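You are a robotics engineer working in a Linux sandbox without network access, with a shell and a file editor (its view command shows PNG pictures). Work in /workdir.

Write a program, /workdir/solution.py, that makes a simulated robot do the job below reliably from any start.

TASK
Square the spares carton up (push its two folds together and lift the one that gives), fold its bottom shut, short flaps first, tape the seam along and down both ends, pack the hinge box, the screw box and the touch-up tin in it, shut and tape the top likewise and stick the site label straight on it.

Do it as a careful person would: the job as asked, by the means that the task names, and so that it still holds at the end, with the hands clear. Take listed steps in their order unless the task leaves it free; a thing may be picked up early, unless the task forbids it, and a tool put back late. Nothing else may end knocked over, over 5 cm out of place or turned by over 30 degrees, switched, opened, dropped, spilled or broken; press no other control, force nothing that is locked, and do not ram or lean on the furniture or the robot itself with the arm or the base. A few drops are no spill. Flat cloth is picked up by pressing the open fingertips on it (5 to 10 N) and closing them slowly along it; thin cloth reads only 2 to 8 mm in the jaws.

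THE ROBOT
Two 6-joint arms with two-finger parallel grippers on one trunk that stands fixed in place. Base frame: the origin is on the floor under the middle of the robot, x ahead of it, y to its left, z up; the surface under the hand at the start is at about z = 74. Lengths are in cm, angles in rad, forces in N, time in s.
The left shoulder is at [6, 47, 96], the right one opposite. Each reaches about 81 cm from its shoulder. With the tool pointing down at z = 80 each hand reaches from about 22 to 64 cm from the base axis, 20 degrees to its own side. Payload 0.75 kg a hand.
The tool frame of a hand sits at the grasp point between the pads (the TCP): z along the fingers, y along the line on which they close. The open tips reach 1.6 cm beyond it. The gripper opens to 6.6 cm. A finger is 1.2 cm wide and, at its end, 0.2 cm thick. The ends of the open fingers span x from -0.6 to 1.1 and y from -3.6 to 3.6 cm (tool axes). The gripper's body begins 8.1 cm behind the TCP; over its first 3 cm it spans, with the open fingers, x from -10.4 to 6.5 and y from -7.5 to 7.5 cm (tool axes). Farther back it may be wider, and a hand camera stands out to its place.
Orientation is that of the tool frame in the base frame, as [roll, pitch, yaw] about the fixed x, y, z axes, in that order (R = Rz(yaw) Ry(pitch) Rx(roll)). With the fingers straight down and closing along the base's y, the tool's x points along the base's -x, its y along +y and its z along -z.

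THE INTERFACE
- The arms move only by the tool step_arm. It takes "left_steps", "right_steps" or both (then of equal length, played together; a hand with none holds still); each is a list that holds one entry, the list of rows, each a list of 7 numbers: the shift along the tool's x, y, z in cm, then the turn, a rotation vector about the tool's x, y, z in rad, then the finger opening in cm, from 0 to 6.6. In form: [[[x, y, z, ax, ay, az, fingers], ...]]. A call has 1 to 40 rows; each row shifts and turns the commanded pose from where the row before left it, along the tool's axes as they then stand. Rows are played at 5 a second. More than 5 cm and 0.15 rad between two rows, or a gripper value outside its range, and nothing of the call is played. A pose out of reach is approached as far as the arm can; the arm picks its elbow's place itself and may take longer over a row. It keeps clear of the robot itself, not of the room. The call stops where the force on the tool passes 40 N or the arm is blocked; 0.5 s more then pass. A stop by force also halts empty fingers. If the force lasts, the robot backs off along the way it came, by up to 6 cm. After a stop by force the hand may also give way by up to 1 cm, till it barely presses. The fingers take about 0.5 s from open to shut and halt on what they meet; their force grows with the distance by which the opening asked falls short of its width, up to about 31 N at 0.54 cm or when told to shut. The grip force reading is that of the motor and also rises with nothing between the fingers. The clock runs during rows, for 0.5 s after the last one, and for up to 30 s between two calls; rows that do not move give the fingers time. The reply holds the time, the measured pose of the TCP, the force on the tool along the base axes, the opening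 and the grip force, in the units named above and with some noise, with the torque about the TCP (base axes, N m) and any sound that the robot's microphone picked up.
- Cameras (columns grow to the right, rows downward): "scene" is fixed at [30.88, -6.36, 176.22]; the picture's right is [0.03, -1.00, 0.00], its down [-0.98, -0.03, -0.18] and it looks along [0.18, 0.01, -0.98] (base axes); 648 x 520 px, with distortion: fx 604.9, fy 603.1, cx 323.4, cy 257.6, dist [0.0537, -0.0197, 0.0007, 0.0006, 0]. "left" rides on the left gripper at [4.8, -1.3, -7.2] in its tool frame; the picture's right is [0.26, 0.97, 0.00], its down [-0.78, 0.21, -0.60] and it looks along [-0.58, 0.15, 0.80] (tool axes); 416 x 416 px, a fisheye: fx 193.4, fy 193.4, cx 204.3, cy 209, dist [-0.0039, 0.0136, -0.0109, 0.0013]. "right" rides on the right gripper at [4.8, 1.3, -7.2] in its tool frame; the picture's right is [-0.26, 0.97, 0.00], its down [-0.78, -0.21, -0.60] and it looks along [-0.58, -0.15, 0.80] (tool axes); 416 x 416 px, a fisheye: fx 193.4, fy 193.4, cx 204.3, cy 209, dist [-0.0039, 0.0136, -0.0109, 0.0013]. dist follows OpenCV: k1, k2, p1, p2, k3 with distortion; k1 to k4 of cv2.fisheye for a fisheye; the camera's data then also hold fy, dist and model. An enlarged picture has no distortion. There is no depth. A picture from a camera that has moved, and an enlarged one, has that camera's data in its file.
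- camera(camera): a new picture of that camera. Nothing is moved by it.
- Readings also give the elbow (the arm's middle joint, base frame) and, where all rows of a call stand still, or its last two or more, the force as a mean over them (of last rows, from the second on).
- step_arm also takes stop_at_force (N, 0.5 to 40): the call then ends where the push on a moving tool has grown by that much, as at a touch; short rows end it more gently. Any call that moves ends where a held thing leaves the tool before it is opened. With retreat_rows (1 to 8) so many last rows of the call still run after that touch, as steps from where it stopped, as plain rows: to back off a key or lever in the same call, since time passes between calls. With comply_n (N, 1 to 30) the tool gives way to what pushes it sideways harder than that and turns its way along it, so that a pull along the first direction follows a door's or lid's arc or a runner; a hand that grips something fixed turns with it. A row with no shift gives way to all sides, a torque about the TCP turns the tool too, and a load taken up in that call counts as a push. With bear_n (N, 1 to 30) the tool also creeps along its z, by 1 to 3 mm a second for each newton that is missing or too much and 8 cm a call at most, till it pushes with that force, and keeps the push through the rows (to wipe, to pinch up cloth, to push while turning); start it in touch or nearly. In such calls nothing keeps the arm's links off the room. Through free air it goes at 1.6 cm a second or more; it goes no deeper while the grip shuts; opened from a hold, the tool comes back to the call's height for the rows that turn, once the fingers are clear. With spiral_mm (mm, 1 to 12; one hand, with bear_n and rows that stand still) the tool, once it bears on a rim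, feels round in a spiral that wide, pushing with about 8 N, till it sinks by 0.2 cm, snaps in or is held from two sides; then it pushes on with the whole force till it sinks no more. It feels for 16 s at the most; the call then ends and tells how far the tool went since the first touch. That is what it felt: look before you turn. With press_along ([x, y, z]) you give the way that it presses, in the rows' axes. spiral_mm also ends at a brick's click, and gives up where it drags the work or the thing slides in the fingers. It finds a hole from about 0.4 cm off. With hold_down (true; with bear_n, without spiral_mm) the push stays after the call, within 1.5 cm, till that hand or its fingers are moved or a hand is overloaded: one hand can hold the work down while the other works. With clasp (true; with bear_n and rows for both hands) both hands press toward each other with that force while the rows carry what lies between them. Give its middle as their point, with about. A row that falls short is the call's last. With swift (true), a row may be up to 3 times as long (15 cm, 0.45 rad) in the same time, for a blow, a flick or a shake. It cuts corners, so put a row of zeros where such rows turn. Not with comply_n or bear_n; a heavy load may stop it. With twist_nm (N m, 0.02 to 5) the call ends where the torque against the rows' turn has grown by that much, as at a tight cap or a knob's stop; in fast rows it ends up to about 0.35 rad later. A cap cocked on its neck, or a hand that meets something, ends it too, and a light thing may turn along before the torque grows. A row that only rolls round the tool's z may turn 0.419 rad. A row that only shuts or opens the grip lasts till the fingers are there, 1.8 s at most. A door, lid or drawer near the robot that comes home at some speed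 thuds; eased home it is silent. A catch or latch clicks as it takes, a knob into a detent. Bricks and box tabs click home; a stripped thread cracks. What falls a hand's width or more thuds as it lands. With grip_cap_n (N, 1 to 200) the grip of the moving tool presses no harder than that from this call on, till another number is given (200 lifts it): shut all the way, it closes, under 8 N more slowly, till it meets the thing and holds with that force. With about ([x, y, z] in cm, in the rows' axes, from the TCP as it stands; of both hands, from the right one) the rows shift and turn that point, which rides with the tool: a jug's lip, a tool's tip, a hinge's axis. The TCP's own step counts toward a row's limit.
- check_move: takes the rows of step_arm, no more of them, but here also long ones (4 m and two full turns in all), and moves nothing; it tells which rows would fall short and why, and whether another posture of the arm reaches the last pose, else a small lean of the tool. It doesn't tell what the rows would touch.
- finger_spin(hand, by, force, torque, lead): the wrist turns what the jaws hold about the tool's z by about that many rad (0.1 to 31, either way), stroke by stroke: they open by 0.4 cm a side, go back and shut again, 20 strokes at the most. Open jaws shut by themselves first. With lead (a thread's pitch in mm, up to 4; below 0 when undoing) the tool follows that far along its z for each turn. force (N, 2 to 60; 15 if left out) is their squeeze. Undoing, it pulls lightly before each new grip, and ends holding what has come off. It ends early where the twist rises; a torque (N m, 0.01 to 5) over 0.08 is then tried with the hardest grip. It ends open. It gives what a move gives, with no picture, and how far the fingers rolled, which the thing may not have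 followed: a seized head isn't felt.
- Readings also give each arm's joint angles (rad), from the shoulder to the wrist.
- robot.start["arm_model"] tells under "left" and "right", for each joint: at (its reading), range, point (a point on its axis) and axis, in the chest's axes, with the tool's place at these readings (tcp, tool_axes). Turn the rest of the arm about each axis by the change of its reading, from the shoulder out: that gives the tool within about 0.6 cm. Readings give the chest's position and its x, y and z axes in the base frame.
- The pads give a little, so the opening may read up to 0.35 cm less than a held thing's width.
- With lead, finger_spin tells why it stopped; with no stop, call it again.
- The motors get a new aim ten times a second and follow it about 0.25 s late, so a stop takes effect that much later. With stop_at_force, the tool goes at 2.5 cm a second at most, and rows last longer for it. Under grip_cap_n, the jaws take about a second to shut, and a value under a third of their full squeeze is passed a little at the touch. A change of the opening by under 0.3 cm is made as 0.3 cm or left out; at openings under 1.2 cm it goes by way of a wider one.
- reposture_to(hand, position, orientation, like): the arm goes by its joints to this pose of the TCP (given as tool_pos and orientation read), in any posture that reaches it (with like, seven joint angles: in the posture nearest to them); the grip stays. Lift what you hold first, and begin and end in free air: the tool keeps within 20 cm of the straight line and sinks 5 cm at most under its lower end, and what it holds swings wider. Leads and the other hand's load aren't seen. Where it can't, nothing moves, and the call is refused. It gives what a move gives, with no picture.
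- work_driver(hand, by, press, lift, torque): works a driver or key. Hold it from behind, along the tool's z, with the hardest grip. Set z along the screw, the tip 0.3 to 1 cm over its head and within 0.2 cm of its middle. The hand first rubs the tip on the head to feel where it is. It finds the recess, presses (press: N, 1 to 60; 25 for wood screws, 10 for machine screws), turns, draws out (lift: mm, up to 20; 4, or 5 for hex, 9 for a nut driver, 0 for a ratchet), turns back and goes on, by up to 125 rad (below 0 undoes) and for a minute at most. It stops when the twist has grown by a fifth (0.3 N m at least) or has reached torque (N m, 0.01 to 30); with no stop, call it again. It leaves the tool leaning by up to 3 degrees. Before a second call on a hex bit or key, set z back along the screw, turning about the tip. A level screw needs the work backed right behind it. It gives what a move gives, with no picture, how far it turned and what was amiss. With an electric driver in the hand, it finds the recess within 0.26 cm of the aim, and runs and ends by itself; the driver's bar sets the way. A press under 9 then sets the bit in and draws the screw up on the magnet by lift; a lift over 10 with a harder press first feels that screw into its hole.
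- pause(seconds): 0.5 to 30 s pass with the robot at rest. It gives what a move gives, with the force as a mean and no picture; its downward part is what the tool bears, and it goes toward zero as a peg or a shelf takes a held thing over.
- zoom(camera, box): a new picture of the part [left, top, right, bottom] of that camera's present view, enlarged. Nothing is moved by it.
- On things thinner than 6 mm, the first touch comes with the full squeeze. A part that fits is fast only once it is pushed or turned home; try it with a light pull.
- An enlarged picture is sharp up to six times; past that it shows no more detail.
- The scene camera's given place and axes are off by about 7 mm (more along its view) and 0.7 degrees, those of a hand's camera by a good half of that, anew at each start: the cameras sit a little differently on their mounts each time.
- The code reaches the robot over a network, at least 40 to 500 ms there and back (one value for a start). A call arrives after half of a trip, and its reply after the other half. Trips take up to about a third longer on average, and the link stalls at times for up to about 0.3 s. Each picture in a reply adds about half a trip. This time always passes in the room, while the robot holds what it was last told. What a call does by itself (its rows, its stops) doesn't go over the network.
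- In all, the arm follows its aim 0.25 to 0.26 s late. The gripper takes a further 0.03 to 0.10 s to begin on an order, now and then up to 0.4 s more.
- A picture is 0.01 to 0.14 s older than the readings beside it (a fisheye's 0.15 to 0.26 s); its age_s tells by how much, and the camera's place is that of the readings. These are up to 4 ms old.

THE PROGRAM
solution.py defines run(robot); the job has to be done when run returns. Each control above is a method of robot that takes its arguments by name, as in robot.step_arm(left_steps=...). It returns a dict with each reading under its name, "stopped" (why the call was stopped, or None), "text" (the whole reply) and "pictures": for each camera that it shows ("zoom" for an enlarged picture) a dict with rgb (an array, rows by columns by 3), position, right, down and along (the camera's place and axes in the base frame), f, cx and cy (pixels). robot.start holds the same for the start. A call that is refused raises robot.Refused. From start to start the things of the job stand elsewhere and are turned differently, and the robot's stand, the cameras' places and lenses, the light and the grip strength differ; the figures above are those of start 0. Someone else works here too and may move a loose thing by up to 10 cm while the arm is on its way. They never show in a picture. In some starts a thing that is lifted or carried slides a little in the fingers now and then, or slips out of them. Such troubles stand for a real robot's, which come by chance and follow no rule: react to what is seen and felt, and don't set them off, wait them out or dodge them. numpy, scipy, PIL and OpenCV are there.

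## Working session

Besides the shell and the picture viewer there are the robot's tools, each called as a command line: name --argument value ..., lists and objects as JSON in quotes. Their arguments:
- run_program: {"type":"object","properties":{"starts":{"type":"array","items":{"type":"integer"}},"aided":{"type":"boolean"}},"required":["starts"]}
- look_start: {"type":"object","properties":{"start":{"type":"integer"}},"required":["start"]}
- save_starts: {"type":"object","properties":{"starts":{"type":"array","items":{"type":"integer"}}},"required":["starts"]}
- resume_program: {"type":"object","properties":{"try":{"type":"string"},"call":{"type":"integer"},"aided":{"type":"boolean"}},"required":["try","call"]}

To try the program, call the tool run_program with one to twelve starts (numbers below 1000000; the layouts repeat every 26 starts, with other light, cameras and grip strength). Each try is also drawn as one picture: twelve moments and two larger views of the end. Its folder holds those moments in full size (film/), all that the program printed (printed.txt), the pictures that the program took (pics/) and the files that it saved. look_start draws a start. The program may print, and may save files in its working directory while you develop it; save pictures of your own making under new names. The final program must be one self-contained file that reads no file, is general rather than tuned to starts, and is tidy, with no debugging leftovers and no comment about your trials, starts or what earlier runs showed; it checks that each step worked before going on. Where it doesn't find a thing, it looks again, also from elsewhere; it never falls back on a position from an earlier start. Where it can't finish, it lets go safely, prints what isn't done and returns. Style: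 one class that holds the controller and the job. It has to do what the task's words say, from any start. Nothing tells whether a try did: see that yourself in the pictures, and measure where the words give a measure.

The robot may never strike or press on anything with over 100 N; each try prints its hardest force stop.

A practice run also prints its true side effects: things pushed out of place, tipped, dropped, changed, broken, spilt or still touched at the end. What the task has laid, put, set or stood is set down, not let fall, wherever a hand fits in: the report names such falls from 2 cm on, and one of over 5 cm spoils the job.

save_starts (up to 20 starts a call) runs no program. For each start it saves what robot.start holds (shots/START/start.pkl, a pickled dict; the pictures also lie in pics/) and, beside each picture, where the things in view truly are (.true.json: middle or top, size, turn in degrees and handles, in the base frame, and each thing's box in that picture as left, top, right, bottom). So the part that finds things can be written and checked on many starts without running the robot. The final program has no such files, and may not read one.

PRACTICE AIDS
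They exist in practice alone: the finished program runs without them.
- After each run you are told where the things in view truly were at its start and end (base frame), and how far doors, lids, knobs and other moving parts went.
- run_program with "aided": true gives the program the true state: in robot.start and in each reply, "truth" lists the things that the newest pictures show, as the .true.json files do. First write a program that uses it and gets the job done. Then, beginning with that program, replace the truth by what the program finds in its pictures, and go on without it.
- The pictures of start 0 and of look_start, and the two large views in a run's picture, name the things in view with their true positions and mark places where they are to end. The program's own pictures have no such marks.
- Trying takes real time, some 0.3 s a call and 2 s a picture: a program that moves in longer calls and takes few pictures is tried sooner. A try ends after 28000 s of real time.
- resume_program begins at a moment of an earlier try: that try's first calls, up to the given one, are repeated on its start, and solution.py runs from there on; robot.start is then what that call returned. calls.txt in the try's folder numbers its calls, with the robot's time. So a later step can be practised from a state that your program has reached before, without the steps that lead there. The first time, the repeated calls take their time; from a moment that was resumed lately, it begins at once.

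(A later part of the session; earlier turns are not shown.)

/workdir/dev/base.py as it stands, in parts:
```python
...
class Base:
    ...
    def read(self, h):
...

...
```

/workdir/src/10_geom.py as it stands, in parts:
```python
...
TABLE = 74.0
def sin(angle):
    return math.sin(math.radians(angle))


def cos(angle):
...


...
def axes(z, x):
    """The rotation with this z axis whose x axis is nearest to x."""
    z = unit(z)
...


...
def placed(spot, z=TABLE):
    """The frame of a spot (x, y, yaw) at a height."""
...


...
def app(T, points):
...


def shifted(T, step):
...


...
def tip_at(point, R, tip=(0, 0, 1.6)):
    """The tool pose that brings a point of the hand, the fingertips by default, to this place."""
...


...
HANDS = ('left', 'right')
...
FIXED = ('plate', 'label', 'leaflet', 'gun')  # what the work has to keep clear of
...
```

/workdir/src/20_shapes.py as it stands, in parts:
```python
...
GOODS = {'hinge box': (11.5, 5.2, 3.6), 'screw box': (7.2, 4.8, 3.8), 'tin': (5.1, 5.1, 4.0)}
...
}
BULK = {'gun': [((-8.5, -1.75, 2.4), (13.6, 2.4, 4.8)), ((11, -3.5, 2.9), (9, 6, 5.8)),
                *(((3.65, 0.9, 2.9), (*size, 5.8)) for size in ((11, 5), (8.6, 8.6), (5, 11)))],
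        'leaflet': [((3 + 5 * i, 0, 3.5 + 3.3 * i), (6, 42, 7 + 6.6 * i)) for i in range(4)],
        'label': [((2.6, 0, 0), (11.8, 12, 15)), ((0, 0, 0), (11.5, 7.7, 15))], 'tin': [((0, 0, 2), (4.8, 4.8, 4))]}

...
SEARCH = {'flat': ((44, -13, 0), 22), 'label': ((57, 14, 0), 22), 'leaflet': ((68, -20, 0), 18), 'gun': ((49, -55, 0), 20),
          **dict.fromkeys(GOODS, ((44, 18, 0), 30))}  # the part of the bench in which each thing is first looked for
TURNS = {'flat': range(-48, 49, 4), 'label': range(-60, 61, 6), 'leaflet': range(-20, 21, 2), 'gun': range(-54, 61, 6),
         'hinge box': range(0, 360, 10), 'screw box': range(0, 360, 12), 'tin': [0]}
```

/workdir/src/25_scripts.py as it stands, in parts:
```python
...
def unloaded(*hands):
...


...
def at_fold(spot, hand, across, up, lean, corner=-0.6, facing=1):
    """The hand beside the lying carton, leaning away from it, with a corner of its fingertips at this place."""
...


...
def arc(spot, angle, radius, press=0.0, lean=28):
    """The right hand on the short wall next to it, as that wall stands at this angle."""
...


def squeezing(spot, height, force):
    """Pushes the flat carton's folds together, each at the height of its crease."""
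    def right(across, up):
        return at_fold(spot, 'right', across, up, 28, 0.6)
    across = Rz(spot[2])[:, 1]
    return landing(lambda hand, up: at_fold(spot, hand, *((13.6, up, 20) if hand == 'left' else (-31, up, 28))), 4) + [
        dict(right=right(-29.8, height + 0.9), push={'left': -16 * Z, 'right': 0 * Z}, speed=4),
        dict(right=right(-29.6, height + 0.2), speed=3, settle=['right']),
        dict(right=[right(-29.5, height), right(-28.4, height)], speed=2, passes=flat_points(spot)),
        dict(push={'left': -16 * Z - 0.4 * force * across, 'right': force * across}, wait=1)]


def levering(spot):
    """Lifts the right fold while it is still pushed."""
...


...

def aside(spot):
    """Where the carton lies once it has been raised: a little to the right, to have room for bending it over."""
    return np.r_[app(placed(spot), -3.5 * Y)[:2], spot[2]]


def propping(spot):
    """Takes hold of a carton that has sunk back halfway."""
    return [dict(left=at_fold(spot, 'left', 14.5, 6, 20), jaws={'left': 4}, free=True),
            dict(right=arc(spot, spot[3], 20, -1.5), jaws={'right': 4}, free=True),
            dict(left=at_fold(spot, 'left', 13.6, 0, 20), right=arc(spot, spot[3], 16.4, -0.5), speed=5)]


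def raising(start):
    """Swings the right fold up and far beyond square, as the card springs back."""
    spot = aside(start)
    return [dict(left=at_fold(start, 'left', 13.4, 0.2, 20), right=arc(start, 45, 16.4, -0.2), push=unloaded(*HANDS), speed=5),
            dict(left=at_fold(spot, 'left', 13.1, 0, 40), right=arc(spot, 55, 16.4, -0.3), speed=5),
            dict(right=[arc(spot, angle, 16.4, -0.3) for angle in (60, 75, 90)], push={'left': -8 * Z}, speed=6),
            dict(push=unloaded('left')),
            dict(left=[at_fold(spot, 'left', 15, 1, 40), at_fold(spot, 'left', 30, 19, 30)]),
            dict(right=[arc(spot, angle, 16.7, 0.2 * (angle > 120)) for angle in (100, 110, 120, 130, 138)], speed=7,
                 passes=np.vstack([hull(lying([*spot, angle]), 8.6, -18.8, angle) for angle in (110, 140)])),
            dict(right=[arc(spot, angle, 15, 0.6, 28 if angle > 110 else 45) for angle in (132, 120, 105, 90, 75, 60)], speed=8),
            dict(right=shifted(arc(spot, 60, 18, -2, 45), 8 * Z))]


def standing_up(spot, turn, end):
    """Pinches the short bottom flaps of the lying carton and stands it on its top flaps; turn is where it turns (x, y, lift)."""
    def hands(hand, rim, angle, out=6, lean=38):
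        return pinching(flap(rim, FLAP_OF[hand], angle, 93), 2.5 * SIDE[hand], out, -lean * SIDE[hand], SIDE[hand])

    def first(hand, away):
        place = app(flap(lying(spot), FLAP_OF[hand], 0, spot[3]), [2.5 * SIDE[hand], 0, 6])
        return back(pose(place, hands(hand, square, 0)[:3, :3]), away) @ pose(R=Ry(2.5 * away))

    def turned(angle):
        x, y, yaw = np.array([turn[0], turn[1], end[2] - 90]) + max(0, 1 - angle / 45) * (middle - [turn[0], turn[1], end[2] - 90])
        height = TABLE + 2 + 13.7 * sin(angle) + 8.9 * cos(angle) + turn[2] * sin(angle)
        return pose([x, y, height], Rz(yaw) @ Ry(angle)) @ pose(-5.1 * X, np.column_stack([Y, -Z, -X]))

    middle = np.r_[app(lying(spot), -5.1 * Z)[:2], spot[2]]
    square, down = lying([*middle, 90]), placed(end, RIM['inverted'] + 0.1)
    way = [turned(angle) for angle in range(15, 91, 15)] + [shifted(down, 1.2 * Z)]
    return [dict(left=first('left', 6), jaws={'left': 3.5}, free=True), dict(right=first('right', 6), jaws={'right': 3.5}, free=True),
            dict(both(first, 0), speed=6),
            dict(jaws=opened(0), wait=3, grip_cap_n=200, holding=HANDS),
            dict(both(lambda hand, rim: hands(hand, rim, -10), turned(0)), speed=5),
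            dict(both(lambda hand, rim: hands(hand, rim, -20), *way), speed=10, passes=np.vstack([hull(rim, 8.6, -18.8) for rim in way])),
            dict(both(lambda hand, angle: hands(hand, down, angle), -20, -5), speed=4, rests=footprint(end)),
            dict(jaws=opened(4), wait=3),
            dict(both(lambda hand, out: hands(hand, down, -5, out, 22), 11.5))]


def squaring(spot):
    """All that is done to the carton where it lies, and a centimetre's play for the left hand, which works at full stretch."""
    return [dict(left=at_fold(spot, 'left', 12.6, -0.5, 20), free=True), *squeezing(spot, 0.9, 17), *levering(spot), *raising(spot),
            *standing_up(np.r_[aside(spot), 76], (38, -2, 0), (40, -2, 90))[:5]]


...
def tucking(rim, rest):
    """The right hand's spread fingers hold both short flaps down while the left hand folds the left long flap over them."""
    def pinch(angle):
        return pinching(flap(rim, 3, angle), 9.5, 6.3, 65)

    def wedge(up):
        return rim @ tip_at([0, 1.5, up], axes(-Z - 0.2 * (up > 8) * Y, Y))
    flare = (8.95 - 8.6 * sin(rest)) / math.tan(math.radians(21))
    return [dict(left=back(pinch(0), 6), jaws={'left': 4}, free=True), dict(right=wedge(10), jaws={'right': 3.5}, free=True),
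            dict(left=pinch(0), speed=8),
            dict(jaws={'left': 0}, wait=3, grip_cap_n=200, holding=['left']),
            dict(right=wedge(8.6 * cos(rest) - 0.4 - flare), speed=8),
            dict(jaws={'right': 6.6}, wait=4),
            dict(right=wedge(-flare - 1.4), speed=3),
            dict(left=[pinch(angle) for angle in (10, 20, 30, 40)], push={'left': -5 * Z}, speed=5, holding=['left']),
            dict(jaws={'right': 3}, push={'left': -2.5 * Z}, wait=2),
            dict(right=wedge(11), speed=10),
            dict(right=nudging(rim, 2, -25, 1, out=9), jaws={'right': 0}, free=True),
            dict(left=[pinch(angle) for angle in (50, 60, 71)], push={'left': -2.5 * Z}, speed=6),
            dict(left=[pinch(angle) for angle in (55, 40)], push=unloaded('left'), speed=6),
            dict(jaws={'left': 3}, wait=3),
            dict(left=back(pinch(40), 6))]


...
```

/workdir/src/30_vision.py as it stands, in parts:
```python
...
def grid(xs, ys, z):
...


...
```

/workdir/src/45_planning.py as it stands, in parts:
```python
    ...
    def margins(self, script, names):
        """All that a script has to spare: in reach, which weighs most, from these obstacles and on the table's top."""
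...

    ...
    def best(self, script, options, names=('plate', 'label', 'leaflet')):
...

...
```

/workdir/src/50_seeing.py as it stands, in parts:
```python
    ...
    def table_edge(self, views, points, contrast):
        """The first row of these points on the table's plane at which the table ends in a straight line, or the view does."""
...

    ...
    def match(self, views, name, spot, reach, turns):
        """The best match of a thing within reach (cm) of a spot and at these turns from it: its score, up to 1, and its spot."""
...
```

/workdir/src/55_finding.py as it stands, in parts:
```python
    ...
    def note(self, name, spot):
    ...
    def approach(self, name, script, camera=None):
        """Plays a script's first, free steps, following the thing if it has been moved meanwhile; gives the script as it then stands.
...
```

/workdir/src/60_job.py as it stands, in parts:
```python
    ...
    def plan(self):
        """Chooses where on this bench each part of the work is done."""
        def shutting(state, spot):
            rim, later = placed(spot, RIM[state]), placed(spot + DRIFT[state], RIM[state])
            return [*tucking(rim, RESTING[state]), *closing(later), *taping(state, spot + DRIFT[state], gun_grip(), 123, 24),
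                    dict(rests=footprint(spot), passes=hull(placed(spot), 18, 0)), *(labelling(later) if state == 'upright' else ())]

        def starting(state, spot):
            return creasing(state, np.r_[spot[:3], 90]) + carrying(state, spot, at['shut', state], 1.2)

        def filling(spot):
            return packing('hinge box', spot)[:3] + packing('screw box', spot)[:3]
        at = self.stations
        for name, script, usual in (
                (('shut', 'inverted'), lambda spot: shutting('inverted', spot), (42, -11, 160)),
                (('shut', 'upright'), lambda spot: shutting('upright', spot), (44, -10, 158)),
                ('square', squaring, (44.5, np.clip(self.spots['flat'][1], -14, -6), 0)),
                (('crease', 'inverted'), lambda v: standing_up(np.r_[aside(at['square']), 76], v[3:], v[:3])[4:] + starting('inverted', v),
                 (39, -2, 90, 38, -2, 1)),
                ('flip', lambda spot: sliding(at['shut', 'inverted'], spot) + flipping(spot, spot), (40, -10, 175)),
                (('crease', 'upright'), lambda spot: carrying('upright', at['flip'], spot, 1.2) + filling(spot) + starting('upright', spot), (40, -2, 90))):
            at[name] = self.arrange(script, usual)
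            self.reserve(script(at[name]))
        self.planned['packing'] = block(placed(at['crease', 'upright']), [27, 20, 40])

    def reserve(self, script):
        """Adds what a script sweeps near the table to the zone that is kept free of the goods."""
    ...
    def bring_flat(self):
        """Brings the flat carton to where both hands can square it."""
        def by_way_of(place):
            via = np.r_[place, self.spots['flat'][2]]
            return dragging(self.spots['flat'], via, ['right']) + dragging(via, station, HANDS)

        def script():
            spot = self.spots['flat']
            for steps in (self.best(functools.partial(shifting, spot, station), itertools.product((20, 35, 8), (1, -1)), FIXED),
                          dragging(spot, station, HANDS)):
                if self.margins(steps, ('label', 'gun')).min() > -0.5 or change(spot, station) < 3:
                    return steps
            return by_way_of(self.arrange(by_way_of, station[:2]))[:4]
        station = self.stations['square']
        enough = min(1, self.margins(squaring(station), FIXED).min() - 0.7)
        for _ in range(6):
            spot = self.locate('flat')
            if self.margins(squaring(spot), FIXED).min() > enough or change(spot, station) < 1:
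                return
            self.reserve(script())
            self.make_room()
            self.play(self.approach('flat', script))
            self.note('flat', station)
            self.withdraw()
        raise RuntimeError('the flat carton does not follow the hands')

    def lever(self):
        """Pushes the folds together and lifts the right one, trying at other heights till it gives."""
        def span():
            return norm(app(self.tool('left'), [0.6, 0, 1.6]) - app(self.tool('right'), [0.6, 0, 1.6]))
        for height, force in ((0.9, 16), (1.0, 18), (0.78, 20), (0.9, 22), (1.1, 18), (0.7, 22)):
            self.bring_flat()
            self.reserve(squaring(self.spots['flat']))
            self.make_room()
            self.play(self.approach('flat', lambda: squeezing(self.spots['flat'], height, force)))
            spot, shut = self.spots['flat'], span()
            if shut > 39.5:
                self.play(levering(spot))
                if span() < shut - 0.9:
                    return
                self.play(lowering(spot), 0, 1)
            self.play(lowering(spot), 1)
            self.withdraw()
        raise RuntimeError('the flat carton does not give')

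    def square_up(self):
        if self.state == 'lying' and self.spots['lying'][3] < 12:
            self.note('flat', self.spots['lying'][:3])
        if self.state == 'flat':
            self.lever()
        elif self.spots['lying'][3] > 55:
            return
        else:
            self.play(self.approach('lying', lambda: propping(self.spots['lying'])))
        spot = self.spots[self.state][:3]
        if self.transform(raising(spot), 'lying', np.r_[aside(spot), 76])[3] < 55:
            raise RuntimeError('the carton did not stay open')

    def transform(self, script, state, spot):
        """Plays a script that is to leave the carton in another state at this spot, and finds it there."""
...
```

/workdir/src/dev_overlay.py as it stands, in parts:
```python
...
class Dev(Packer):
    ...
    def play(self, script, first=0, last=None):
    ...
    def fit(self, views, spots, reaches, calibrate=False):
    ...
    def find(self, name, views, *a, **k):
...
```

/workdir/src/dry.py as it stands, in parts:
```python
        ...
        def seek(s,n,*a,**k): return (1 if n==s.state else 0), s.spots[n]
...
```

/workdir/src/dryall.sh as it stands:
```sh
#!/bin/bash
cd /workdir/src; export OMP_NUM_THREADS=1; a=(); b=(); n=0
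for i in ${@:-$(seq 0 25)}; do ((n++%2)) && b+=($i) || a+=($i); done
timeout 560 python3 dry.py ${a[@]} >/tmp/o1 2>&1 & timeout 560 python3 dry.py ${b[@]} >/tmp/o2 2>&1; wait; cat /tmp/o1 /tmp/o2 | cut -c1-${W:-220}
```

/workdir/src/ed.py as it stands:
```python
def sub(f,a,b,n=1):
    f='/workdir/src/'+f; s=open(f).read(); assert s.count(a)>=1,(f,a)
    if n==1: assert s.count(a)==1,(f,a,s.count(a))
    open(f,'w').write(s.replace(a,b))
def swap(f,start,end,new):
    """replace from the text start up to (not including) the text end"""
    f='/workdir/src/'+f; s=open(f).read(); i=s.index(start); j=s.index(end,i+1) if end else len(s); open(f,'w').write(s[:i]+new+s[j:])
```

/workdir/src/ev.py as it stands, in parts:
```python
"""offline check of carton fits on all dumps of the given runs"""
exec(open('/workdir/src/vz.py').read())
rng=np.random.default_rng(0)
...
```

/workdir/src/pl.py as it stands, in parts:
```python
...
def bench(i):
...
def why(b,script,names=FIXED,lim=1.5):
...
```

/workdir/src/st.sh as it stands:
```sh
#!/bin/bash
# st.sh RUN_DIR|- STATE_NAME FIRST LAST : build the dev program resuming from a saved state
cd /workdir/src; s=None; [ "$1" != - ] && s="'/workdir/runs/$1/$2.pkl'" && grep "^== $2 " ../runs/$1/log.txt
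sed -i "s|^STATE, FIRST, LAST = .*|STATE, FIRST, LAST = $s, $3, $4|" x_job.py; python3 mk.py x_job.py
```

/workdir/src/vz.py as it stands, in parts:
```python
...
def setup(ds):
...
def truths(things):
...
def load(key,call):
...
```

```bash
cd /workdir/src; cat > /tmp/e.py <<'EOF'
from ed import *
sub('25_scripts.py', "def squeezing(spot, height, force):", "def squeezing(spot, height, force, lean):")
sub('25_scripts.py', '''each at the height of its crease."""
    def right(across, up):
        return at_fold(spot, 'right', across, up, 28, 0.6)''', '''each at the height of its crease; lean is the right hand's."""
    def right(across, up):
        return at_fold(spot, 'right', across, up, lean, 0.6)''')
sub('25_scripts.py', "if hand == 'left' else (-31, up, 28))), 4)", "if hand == 'left' else (-31, up, lean))), 4)")
swap('25_scripts.py', "def aside(spot):", "def propping", "")
swap('25_scripts.py', "def raising(start):", "def standing_up", '''def raising(start, aside):
    """Swings the right fold up and far beyond square, as the card springs back; to have room for that, the carton is pushed aside meanwhile."""
    spot = np.r_[app(placed(start), -aside * Y)[:2], start[2]]
    home = [arc(spot, 70, 7, -1, 45), arc(start, 80, 6.5, 0, 45)] if aside > 0 else []
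    return [dict(left=at_fold(start, 'left', 13.4, 0.2, 20), right=arc(start, 45, 16.4, -0.2), push=unloaded(*HANDS), speed=5),
            dict(left=at_fold(spot, 'left', 13.1, 0, 40), right=arc(spot, 55, 16.4, -0.3), speed=5),
            dict(right=[arc(spot, angle, 16.4, -0.3) for angle in (60, 75, 90)], push={'left': -8 * Z}, speed=6),
            dict(push=unloaded('left')),
            dict(left=[at_fold(spot, 'left', 15, 1, 40), at_fold(spot, 'left', 30, 19, 30)]),
            dict(right=[arc(spot, angle, 16.7, 0.2 * (angle > 120)) for angle in (100, 110, 120, 130, 138)], speed=7,
                 passes=app(placed(spot), [(x, y, 2) for x in np.linspace(-13.7, 13.7, 6) for y in (12, 16, 20)])),
            dict(right=[arc(spot, angle, 15, 0.6, 28 if angle > 110 else 45) for angle in (132, 120, 105, 90, 75, 60)] + home, speed=8),
            dict(right=[arc(start, 60, 15, -1, 45), shifted(arc(start, 60, 18, -2, 45), 8 * Z)])]


''')
sub('25_scripts.py', '''*squeezing(spot, 0.9, 17), *levering(spot), *raising(spot),
            *standing_up(np.r_[aside(spot), 76], (38, -2, 0), (40, -2, 90))[:5]]''', '''*squeezing(spot, 0.9, 17, 22), *levering(spot),
            *raising(spot, max(0, aside)), *standing_up(np.r_[spot, 76], (38, -2, 0), (40, -2, 90))[:5]]''')
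sub('25_scripts.py', "def squaring(spot):", "def squaring(spot, aside):")
swap('25_scripts.py', "    def wedge(up):", "    flare = ", '''    def wedge(up, across=-2, lean=12):
        return rim @ tip_at([0, across, up], axes(-Z * cos(lean) - Y * sin(lean), Y))
''')
sub('25_scripts.py', "dict(right=wedge(10), jaws", "dict(right=wedge(10, 0), jaws")
sub('25_scripts.py', "dict(right=wedge(8.6 * cos(rest) - 0.4 - flare), speed=8)", "dict(right=[wedge(4), wedge(8.6 * cos(rest) - 0.4 - flare)], speed=8)")
sub('25_scripts.py', "wedge(-flare - 1.4)", "wedge(-flare - 1.2)")
sub('25_scripts.py', "for angle in (10, 20, 30, 40)], push={'left': -5 * Z}", "for angle in (11, 22, 33)], push={'left': -5 * Z}")
sub('25_scripts.py', "dict(right=wedge(11), speed=10)", "dict(right=[wedge(-1.5, 0.5, 4), wedge(11, 1.5)], speed=10)")
sub('25_scripts.py', "for angle in (50, 60, 71)]", "for angle in (46, 59, 71)]")
sub('60_job.py', "('square', squaring, (44.5, np.clip(self.spots['flat'][1], -14, -6), 0)),", "('square', lambda v: squaring(v[:3], v[3]), (44.5, np.clip(self.spots['flat'][1], -14, -6), 0, 1)),")
sub('60_job.py', "np.r_[aside(at['square']), 76]", "np.r_[at['square'][:3], 76]")
sub('60_job.py', '''        station = self.stations['square']
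        enough = min(1, self.margins(squaring(station), FIXED).min() - 0.7)''', '''        station, aside = self.stations['square'][:3], self.stations['square'][3]
        enough = min(1, self.margins(squaring(station, aside), FIXED).min() - 0.7)''')
sub('60_job.py', "if self.margins(squaring(spot), FIXED).min() > enough", "if self.margins(squaring(spot, aside), FIXED).min() > enough")
sub('60_job.py', "self.reserve(squaring(self.spots['flat']))", "self.reserve(squaring(self.spots['flat'], self.stations['square'][3]))")
sub('60_job.py', "self.play(self.approach('flat', lambda: squeezing(self.spots['flat'], height, force)))", "self.play(self.approach('flat', lambda: self.best(squeezing, [(self.spots['flat'], height, force, lean) for lean in (28, 22)], ['gun'])))")
sub('60_job.py', "if self.transform(raising(spot), 'lying', np.r_[aside(spot), 76])[3] < 55:", "if self.transform(self.best(raising, [(spot, aside) for aside in range(13)], FIXED), 'lying', np.r_[spot, 76])[3] < 55:")
EOF
PYTHONPATH=. python3 /tmp/e.py; ./st.sh - - 0 99; time ./dryall.sh 8 9 16 19 23 12 13 24 5 11; for i in 8 9 16 19 23 12 5; do grep -o "'square': array([^)]*)" /tmp/dry/$i/log.txt; done
```

```text
8 817 s cpu 20 
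    tight bring_flat:1753 c7leaflet=-0.4
16 817 s cpu 21 
    tight bring_flat:1753 c2leaflet=-0.4
23 831 s cpu 19 
    tight turn_over:1861 c2label=-0.2
13 782 s cpu 19
5 863 s cpu 29 
    tight turn_over:1863 l0label#10=-0.2 l2label#10=-0.2
9 805 s cpu 25 
    tight bring_flat:1753 c3leaflet=-1.2 
    tight lever:1766 c6leaflet=-1.2
19 846 s cpu 23 
    tight stand_up:1817 l2plate#18=-0.2 
    tight turn_over:1863 l0label#9=-0.2 l2label#10=-0.2
12 816 s cpu 17
24 794 s cpu 16
11 860 s cpu 24 
    tight tape:1906 r26plate#24=-0.1
'square': array([43.53, -5.71,  6.09,  9.04])
'square': array([46.35, -4.51, 20.84,  4.2 ])
'square': array([ 44.45, -11.31,  -1.66,   6.54])
'square': array([ 43.17, -13.72,   6.45,   6.92])
'square': array([ 43.2 , -19.14,   0.76,   5.92])
'square': array([ 44.16, -13.72,   3.89,   0.58])
'square': array([ 44.19, -12.86,   3.15,   8.16])
real	1m48.148s
user	3m29.738s
sys	0m1.073s
```

```bash
cd /workdir/src; cat > /tmp/t.py <<'EOF'
exec(open('/workdir/src/pl.py').read())
b=bench(9)
for v in [(44,-4,0,2),(43,-3,0,3),(43,-3,8,3),(43,-4,10,3),(46.35,-4.5,20.8,4.2)]:
    s=squaring(np.array(v[:3],float),v[3]); m=b.margins(s,FIXED); print(v, round((np.maximum(0,2-m)**3).sum()/2,1), why(b,s))
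b=bench(5)
for v in [(44.19, -12.86,   3.15,   8.16),(44,-14,0,4)]:
    s=squaring(np.array(v[:3],float),v[3]); m=b.margins(s,FIXED); print(v, round((np.maximum(0,2-m)**3).sum()/2,1), why(b,s))
EOF
python3 /tmp/t.py
```

```text
(44, -4, 0, 2) 210.2 l0label#15=-0.4 l3label#15=0.8 l4label#15=-0.1 l11label#15=0.1 l12label#15=-1.5 l15label#15=-1.5 r3gun#3=-1.5 r4gun#4=-2.1 r5gun#3=-1.4 r6gun#4=-1.4 r7gun#4=-1.6 r9gun#4=-0.6 r10gun#3=0.6 r17gun#15=1.1
(43, -3, 0, 3) 147.4 l0label#15=0.3 l3label#15=1.3 l4label#15=0.6 l11label#15=0.8 l12label#15=-0.4 l15label#15=-0.5 l21plate#18=0.6 l23plate#18=1.4 r3gun#4=-1.1 r4gun#4=-2.1 r5gun#4=-0.7 r6gun#4=-1.4 r7gun#4=-1.6 r9gun#4=-0.5 r10gun#4=1.2 r17gun#15=1.1 r21plate#18=0.6
(43, -3, 8, 3) 142.6 l21plate#18=-0.6 l23plate#17=0.2 r3gun#9=-1.1 r4gun#9=-2.1 r5gun#9=-0.7 r6gun#9=-1.4 r7gun#9=-1.6 r9gun#9=-0.5 r10gun#9=1.2 r17gun#15=1.1 c16label=1.3
(43, -4, 10, 3) 187.8 l21plate#18=-0.8 l23plate#17=-0.1 r3gun#8=-1.6 r4gun#9=-2.1 r5gun#8=-1.5 r6gun#9=-1.4 r7gun#9=-1.6 r9gun#9=-0.6 r10gun#8=0.5 r17gun#15=1.0
(46.35, -4.5, 20.8, 4.2) 16.3 c7leaflet=-1.2 c7gun=0.4
(44.19, -12.86, 3.15, 8.16) 0.4 l15label#15=1.4 l21plate#18=1.3
(44, -14, 0, 4) 7.1 l0label#15=0.9 l4label#15=1.1 l11label#15=1.2 l12label#15=0.3 l15label#15=0.2
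```

View /workdir/shots/9/pics/000_scene.png

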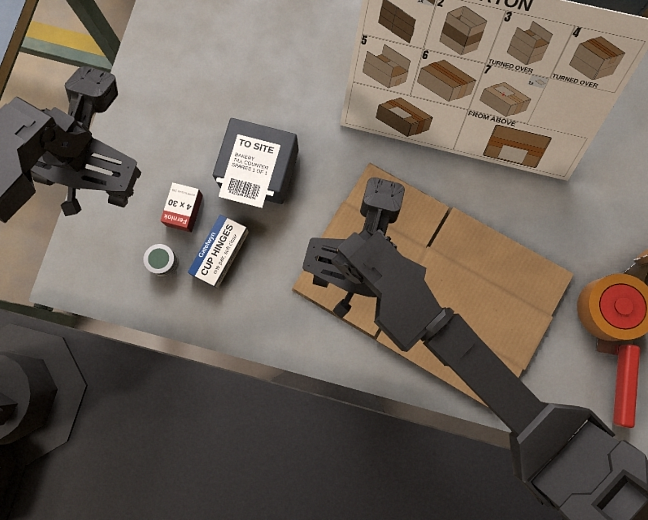

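```bash
cd /workdir/src; cat > /tmp/e.py <<'EOF'
from ed import *
swap('20_shapes.py', "BULK = {", "        'label': [((2.6", '''BULK = {'gun': [((-8.5, -1.75, 0), (13.6, 2.4, 9.6)), ((11, -3.5, 0), (9, 6, 11.6)),
                *(((3.65, 0.9, 0), (*size, 11.6)) for size in ((11, 5), (8.6, 8.6), (5, 11)))],
        'leaflet': [((13 + 5 * i, 0, 0), (26, 42, 14 + 13.2 * i)) for i in range(4)],
''')
EOF
PYTHONPATH=. python3 /tmp/e.py; ./st.sh - - 0 99; time ./dryall.sh 8 9 16 11; for i in 8 9 16; do grep -o "'square': array([^)]*)" /tmp/dry/$i/log.txt; done
```

```text
8 817 s cpu 21 
    tight bring_flat:1753 c7leaflet=-0.4
16 818 s cpu 23 
    tight bring_flat:1753 c2leaflet=-0.4
9 804 s cpu 24
11 860 s cpu 23 
    tight tape:1906 r26plate#24=-0.1
'square': array([43.53, -5.71,  6.09,  9.04])
'square': array([44.52, -0.12, 14.04,  7.57])
'square': array([ 44.45, -11.31,  -1.66,   6.54])
real	0m47.483s
user	1m29.648s
sys	0m0.785s
```

```bash
cd /workdir/src; cat > /tmp/t.py <<'EOF'
exec(open('/workdir/src/vz.py').read())
import resource
mem=lambda: resource.getrusage(resource.RUSAGE_SELF).ru_maxrss//1024
print(mem())
ds=[pickle.load(open(f,'rb')) for f in sorted(glob.glob('/workdir/runs/092_start69/dump/*.pkl'))[:22]]
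b,views=setup(ds); print(mem(),len(views))
b.spots={name: np.array(middle, float) for name, (middle, _) in SEARCH.items()}
t=time.time()
print(b.find('flat',views[:1],22,True),b.spots['flat'],mem())
spots,sh=b.fit(views,{'flat':b.spots['flat']},(5,4,3,2,1.2,.7,.4),calibrate=True); print(spots,sh,mem(),time.time()-t)
b.note('flat',spots['flat'])
for name in ('label','gun',*GOODS):
    print(name,b.seek(name,views,SEARCH[name][1],True),mem(),round(time.time()-t))
print(b.match(views,'leaflet',b.spots['leaflet'],18,TURNS['leaflet']),mem())
print(b.table_edge(views, grid(np.arange(39, 19, -0.25), np.arange(-60, 30, 0.5), TABLE), 0.07),mem())
print(truths(ds[-1]['things']))
EOF
python3 /tmp/t.py; python3 ev.py 092_start69; free -m
```

```text
99
177 22
True [ 44.83 -13.03  -3.58] 179
{'flat': array([ 44.64, -12.49,  -3.85])} {'flat': np.float64(1.0)} 180 2.067201614379883
label (np.float64(0.8), array([60.23, 11.78, -8.43])) 199 3
gun (np.float64(0.95), array([ 42.48, -58.46,   5.61])) 199 4
hinge box (np.float64(0.95), array([43.52, 11.15, 73.56])) 206 5
screw box (np.float64(0.96), array([32.46,  7.66, 32.91])) 206 6
tin (np.float64(1.0), array([46.11, 25.6 ,  0.  ])) 206 7
(0.36099982261657715, array([74.9 , -8.96,  8.  ])) 206
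[ 25.5 -60.   74. ] 206
{'flat': array([ 44.4, -12.4,  -4. ]), 'hinge box': array([43.3, 11.3, 74. ]), 'screw box': array([32.2,  7.8, 33. ]), 'tin': array([  45.8,   25.7, -175. ]), 'gun': array([ 42.5, -58.3,   6. ]), 'label': array([60., 12., -9.])}
092_69 22 gauge [ 0.11 -0.06 -0.2 ] rms [0.13 0.19 0.44 0.64] share min/med 0.57 0.92 bad []
               total        used        free      shared  buff/cache   available
Mem:            3984         394        3329          13         487        3590
Swap:              0           0           0
```

run_program --starts '[53,55,63,70,49,42,34,38,45,35,48,31]' --aided true

```text
start 53: the program ran to its end; ended at 1378 s after 532 calls; force stops 0; side effects: none; picture: runs/093_start53/film.png
truly, at the start (base frame, cm): spares carton middle [45.0, -1.5, 74.2], turned -90.0 degrees; hinge box middle [38.5, 15.8, 75.8], turned 174.0 degrees; spares carton inside top [40.5, -1.5, 82.8], turned -90.0 degrees; screw box middle [28.6, 33.2, 75.9], turned 3.0 degrees; touch-up tin middle [29.2, 24.1, 76.0], turned 175.0 degrees; site label middle [55.5, 23.0, 81.5], turned -90.0 degrees; spares carton front bottom flap middle [35.6, -1.5, 74.2], turned to 0.0 degrees (shut 90.0, open 0.0); spares carton back bottom flap middle [35.6, -18.5, 75.2], turned to 0.0 degrees (shut 90.0, open 0.0); spares carton left bottom flap middle [36.0, 2.0, 74.9], turned to 0.0 degrees (shut 90.0, open 0.0); spares carton back wall middle [45.0, -18.5, 75.2], turned to 178.0 degrees (shut 90.0, open 0.0); spares carton left wall middle [45.0, 2.0, 74.9], turned to 2.0 degrees (shut 90.0, open 0.0); label feeder middle [58.1, 23.0, 77.7], turned -90.0 degrees; spares carton front top flap middle [54.4, -1.5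, 74.2], turned to 0.0 degrees (shut 90.0, open 0.0); spares carton back top flap middle [54.4, -18.5, 75.2], turned to 0.0 degrees (shut 90.0, open 0.0); spares carton left top flap middle [54.0, 2.0, 74.9], turned to 0.0 degrees (shut 90.0, open 0.0); red tape gun middle [45.9, -43.3, 76.9], turned 5.0 degrees
truly, at the end (base frame, cm): spares carton middle [39.4, -18.1, 79.2], turned 145.0 degrees; site label middle [47.0, -7.5, 84.5], turned -126.0 degrees; red tape gun middle [46.9, -43.4, 76.9], turned 13.0 degrees; spares carton front top flap middle [41.9, -14.6, 84.3], turned to 90.2 degrees (shut 90.0, open 0.0); spares carton left top flap middle [50.6, -15.5, 83.9], turned to 90.0 degrees (shut 90.0, open 0.0)
truly, parts that move: spares carton front bottom flap turns from 90 (shut) to 0 (open) degrees: 0 at the start, -3.5 to 90.3 on the way, 90 at the end; spares carton back bottom flap turns from 90 (shut) to 0 (open) degrees: 0 at the start, -0.4 to 90.3 on the way, 90 at the end; spares carton left bottom flap turns from 90 (shut) to 0 (open) degrees: 0 at the start, -17 to 138.9 on the way, 89.7 at the end; spares carton back wall turns from 90 (shut) to 0 (open) degrees: 178 at the start, 45 to 178 on the way, 91.6 at the end; spares carton left wall turns from 90 (shut) to 0 (open) degrees: 2 at the start, 2 to 135 on the way, 88.4 at the end; spares carton front top flap turns from 90 (shut) to 0 (open) degrees: 0 at the start, -7.7 to 90.3 on the way, 90.2 at the end; spares carton back top flap turns from 90 (shut) to 0 (open) degrees: 0 at the start, -1.5 to 90.3 on the way, 90.3 at the end; spares carton left top flap turns from 90 (shut) to 0 (open) degrees: 0 at the start, 0 to 129.7 on the way, 90 at the end
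The carton is packed, taped and labelled.

start 55: the program ran to its end; ended at 1179 s after 554 calls; force stops 0; side effects: none; picture: runs/093_start55/film.png
truly, at the start (base frame, cm): hinge box middle [42.3, 26.4, 75.8], turned -65.0 degrees; spares carton inside top [37.9, -5.7, 82.8], turned -102.0 degrees; screw box middle [38.9, 41.5, 75.9], turned 171.0 degrees; touch-up tin middle [30.3, 20.3, 76.0], turned 22.0 degrees; site label middle [56.5, 17.7, 81.5], turned -104.0 degrees; spares carton left bottom flap middle [34.2, -1.3, 74.9], turned to 0.0 degrees (shut 90.0, open 0.0); spares carton front bottom flap middle [33.1, -4.7, 74.2], turned to 0.0 degrees (shut 90.0, open 0.0); label feeder middle [59.1, 17.0, 77.7], turned -104.0 degrees; spares carton left wall middle [43.0, -3.2, 74.9], turned to 2.0 degrees (shut 90.0, open 0.0); spares carton back bottom flap middle [29.6, -21.3, 75.2], turned to 0.0 degrees (shut 90.0, open 0.0); spares carton back wall middle [38.7, -23.2, 75.2], turned to 178.0 degrees (shut 90.0, open 0.0); spares carton left top flap middle [51.8, -5.0, 74.9], turned to 0.0 degrees (shut 90.0, open 0.0); spares carton front top flap middle [51.4, -8.5, 74.2], turned to 0.0 degrees (shut 90.0, open 0.0); spares carton back top flap middle [47.9, -25.2, 75.2], turned to 0.0 degrees (shut 90.0, open 0.0)
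truly, at the end (base frame, cm): spares carton middle [36.6, -13.5, 79.2], turned 148.0 degrees; site label middle [43.9, -2.5, 84.5], turned -123.0 degrees; red tape gun middle [47.7, -47.6, 76.9], turned -11.0 degrees; spares carton front top flap middle [38.9, -9.9, 84.3], turned to 90.1 degrees (shut 90.0, open 0.0)
truly, parts that move: spares carton left bottom flap turns from 90 (shut) to 0 (open) degrees: 0 at the start, -15.3 to 137.4 on the way, 89.7 at the end; spares carton front bottom flap turns from 90 (shut) to 0 (open) degrees: 0 at the start, -3.5 to 90.3 on the way, 90 at the end; spares carton left wall turns from 90 (shut) to 0 (open) degrees: 2 at the start, 2 to 135 on the way, 87.8 at the end; spares carton back bottom flap turns from 90 (shut) to 0 (open) degrees: 0 at the start, -0.8 to 90.3 on the way, 90 at the end; spares carton back wall turns from 90 (shut) to 0 (open) degrees: 178 at the start, 45 to 178 on the way, 92.2 at the end; spares carton left top flap turns from 90 (shut) to 0 (open) degrees: 0 at the start, 0 to 129.9 on the way, 90 at the end; spares carton front top flap turns from 90 (shut) to 0 (open) degrees: 0 at the start, -3.1 to 90.3 on the way, 90.1 at the end; spares carton back top flap turns from 90 (shut) to 0 (open) degrees: 0 at the start, -1.5 to 90.3 on the way, 90.3 at the end
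The carton is packed, taped and labelled.

start 63: the program ran to its end; ended at 710 s after 309 calls; force stops 0; side effects: site carton back bottom is still touched; site carton front bottom is still touched; site tape gun is still touched; picture: runs/093_start63/film.png
truly, at the start (base frame, cm): hinge box middle [43.4, 10.5, 75.8], turned 118.0 degrees; spares carton inside top [39.7, -15.2, 82.8], turned -102.0 degrees; screw box middle [31.7, 4.6, 75.9], turned 148.0 degrees; touch-up tin middle [32.2, 16.3, 76.0], turned 82.0 degrees; site label middle [62.6, 4.6, 81.5], turned -55.0 degrees; spares carton left bottom flap middle [36.0, -10.9, 74.9], turned to 0.0 degrees (shut 90.0, open 0.0); spares carton front bottom flap middle [34.8, -14.2, 74.2], turned to 0.0 degrees (shut 90.0, open 0.0); spares carton back bottom flap middle [31.3, -30.8, 75.2], turned to 0.0 degrees (shut 90.0, open 0.0); spares carton left wall middle [44.7, -12.7, 74.9], turned to 2.0 degrees (shut 90.0, open 0.0); spares carton right bottom flap middle [30.9, -34.3, 74.5], turned to -0.0 degrees (shut 90.0, open 0.0); spares carton back wall middle [40.5, -32.8, 75.2], turned to 178.0 degrees (shut 90.0, open 0.0); spares carton right wall middle [39.7, -36.2, 74.5], turned to 2.0 degrees (shut 90.0, open 0.0); spares carton left top flap middle [53.5, -14.6, 74.9], turned to 0.0 degrees (shut 90.0, open 0.0); spares carton front top flap middle [53.2, -18.1, 74.2], turned to 0.0 degrees (shut 90.0, open 0.0); spares carton back top flap middle [49.7, -34.7, 75.2], turned to 0.0 degrees (shut 90.0, open 0.0); label feeder middle [64.7, 6.1, 77.7], turned -55.0 degrees
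truly, at the end (base frame, cm): spares carton middle [33.9, -9.5, 87.6], turned -32.0 degrees; hinge box middle [35.4, 29.4, 75.8], turned 90.0 degrees; spares carton inside top [38.4, -2.1, 92.1], turned -32.0 degrees; screw box middle [53.7, 25.1, 75.9], turned -90.0 degrees; touch-up tin middle [45.6, 35.3, 76.0], turned 82.0 degrees; site label middle [62.6, 4.6, 81.5], turned -55.0 degrees; spares carton left bottom flap middle [31.8, 1.9, 92.3], turned to 90.0 degrees (shut 90.0, open 0.0); spares carton back bottom flap middle [41.0, 1.5, 92.7], turned to 90.3 degrees (shut 90.0, open 0.0); spares carton front bottom flap middle [36.2, -5.8, 92.7], turned to 90.3 degrees (shut 90.0, open 0.0); red tape gun middle [61.0, -11.2, 97.7], turned 133.0 degrees; spares carton left wall middle [28.2, 4.2, 87.6], turned to 88.9 degrees (shut 90.0, open 0.0); spares carton back wall middle [43.2, 5.2, 87.6], turned to 91.1 degrees (shut 90.0, open 0.0); spares carton right bottom flap middle [45.3, -6.2, 92.3], turned to 90.0 degrees (shut 90.0, open 0.0); spares carton left top flap middle [28.2, 4.2, 78.6], turned to 0.3 degrees (shut 90.0, open 0.0); spares carton right wall middle [49.0, -8.5, 87.6], turned to 88.9 degrees (shut 90.0, open 0.0); spares carton front top flap middle [34.1, -9.2, 78.3], turned to 4.0 degrees (shut 90.0, open 0.0)
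truly, parts that move: spares carton left bottom flap turns from 90 (shut) to 0 (open) degrees: 0 at the start, -17.4 to 139.5 on the way, 90 at the end; spares carton front bottom flap turns from 90 (shut) to 0 (open) degrees: 0 at the start, -2.7 to 90.3 on the way, 90.3 at the end; spares carton back bottom flap turns from 90 (shut) to 0 (open) degrees: 0 at the start, -0.8 to 90.3 on the way, 90.3 at the end; spares carton left wall turns from 90 (shut) to 0 (open) degrees: 2 at the start, 2 to 135 on the way, 88.9 at the end; spares carton right bottom flap turns from 90 (shut) to 0 (open) degrees: -0 at the start, -17.9 to 137.1 on the way, 90 at the end; spares carton back wall turns from 90 (shut) to 0 (open) degrees: 178 at the start, 45 to 178 on the way, 91.1 at the end; spares carton right wall turns from 90 (shut) to 0 (open) degrees: 2 at the start, 2 to 135 on the way, 88.9 at the end; spares carton left top flap turns from 90 (shut) to 0 (open) degrees: 0 at the start, 0 to 0.4 on the way, 0.3 at the end

start 70: the program ran to its end; ended at 746 s after 343 calls; force stops 1, the hardest at 42 N; side effects: site carton back bottom is still touched; site carton front bottom is still touched; site tape gun is still touched; picture: runs/093_start70/film.png
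truly, at the start (base frame, cm): spares carton middle [41.3, -12.3, 74.2], turned -54.0 degrees; hinge box middle [45.1, 16.9, 75.8], turned -96.0 degrees; spares carton inside top [37.7, -14.9, 82.8], turned -54.0 degrees; screw box middle [34.3, 11.7, 75.9], turned -124.0 degrees; touch-up tin middle [33.2, 21.3, 76.0], turned -146.0 degrees; site label middle [58.2, 20.2, 81.5], turned -95.0 degrees; spares carton left bottom flap middle [31.9, -14.8, 74.9], turned to 0.0 degrees (shut 90.0, open 0.0); spares carton front bottom flap middle [33.7, -17.8, 74.2], turned to 0.0 degrees (shut 90.0, open 0.0); spares carton left wall middle [39.2, -9.5, 74.9], turned to 2.0 degrees (shut 90.0, open 0.0); spares carton left top flap middle [46.4, -4.1, 74.9], turned to 0.0 degrees (shut 90.0, open 0.0); spares carton front top flap middle [48.8, -6.7, 74.2], turned to 0.0 degrees (shut 90.0, open 0.0); spares carton back bottom flap middle [43.7, -31.5, 75.2], turned to 0.0 degrees (shut 90.0, open 0.0); spares carton back wall middle [51.3, -26.0, 75.2], turned to 178.0 degrees (shut 90.0, open 0.0); spares carton back top flap middle [58.9, -20.4, 75.2], turned to 0.0 degrees (shut 90.0, open 0.0); label feeder middle [60.8, 20.0, 77.7], turned -95.0 degrees
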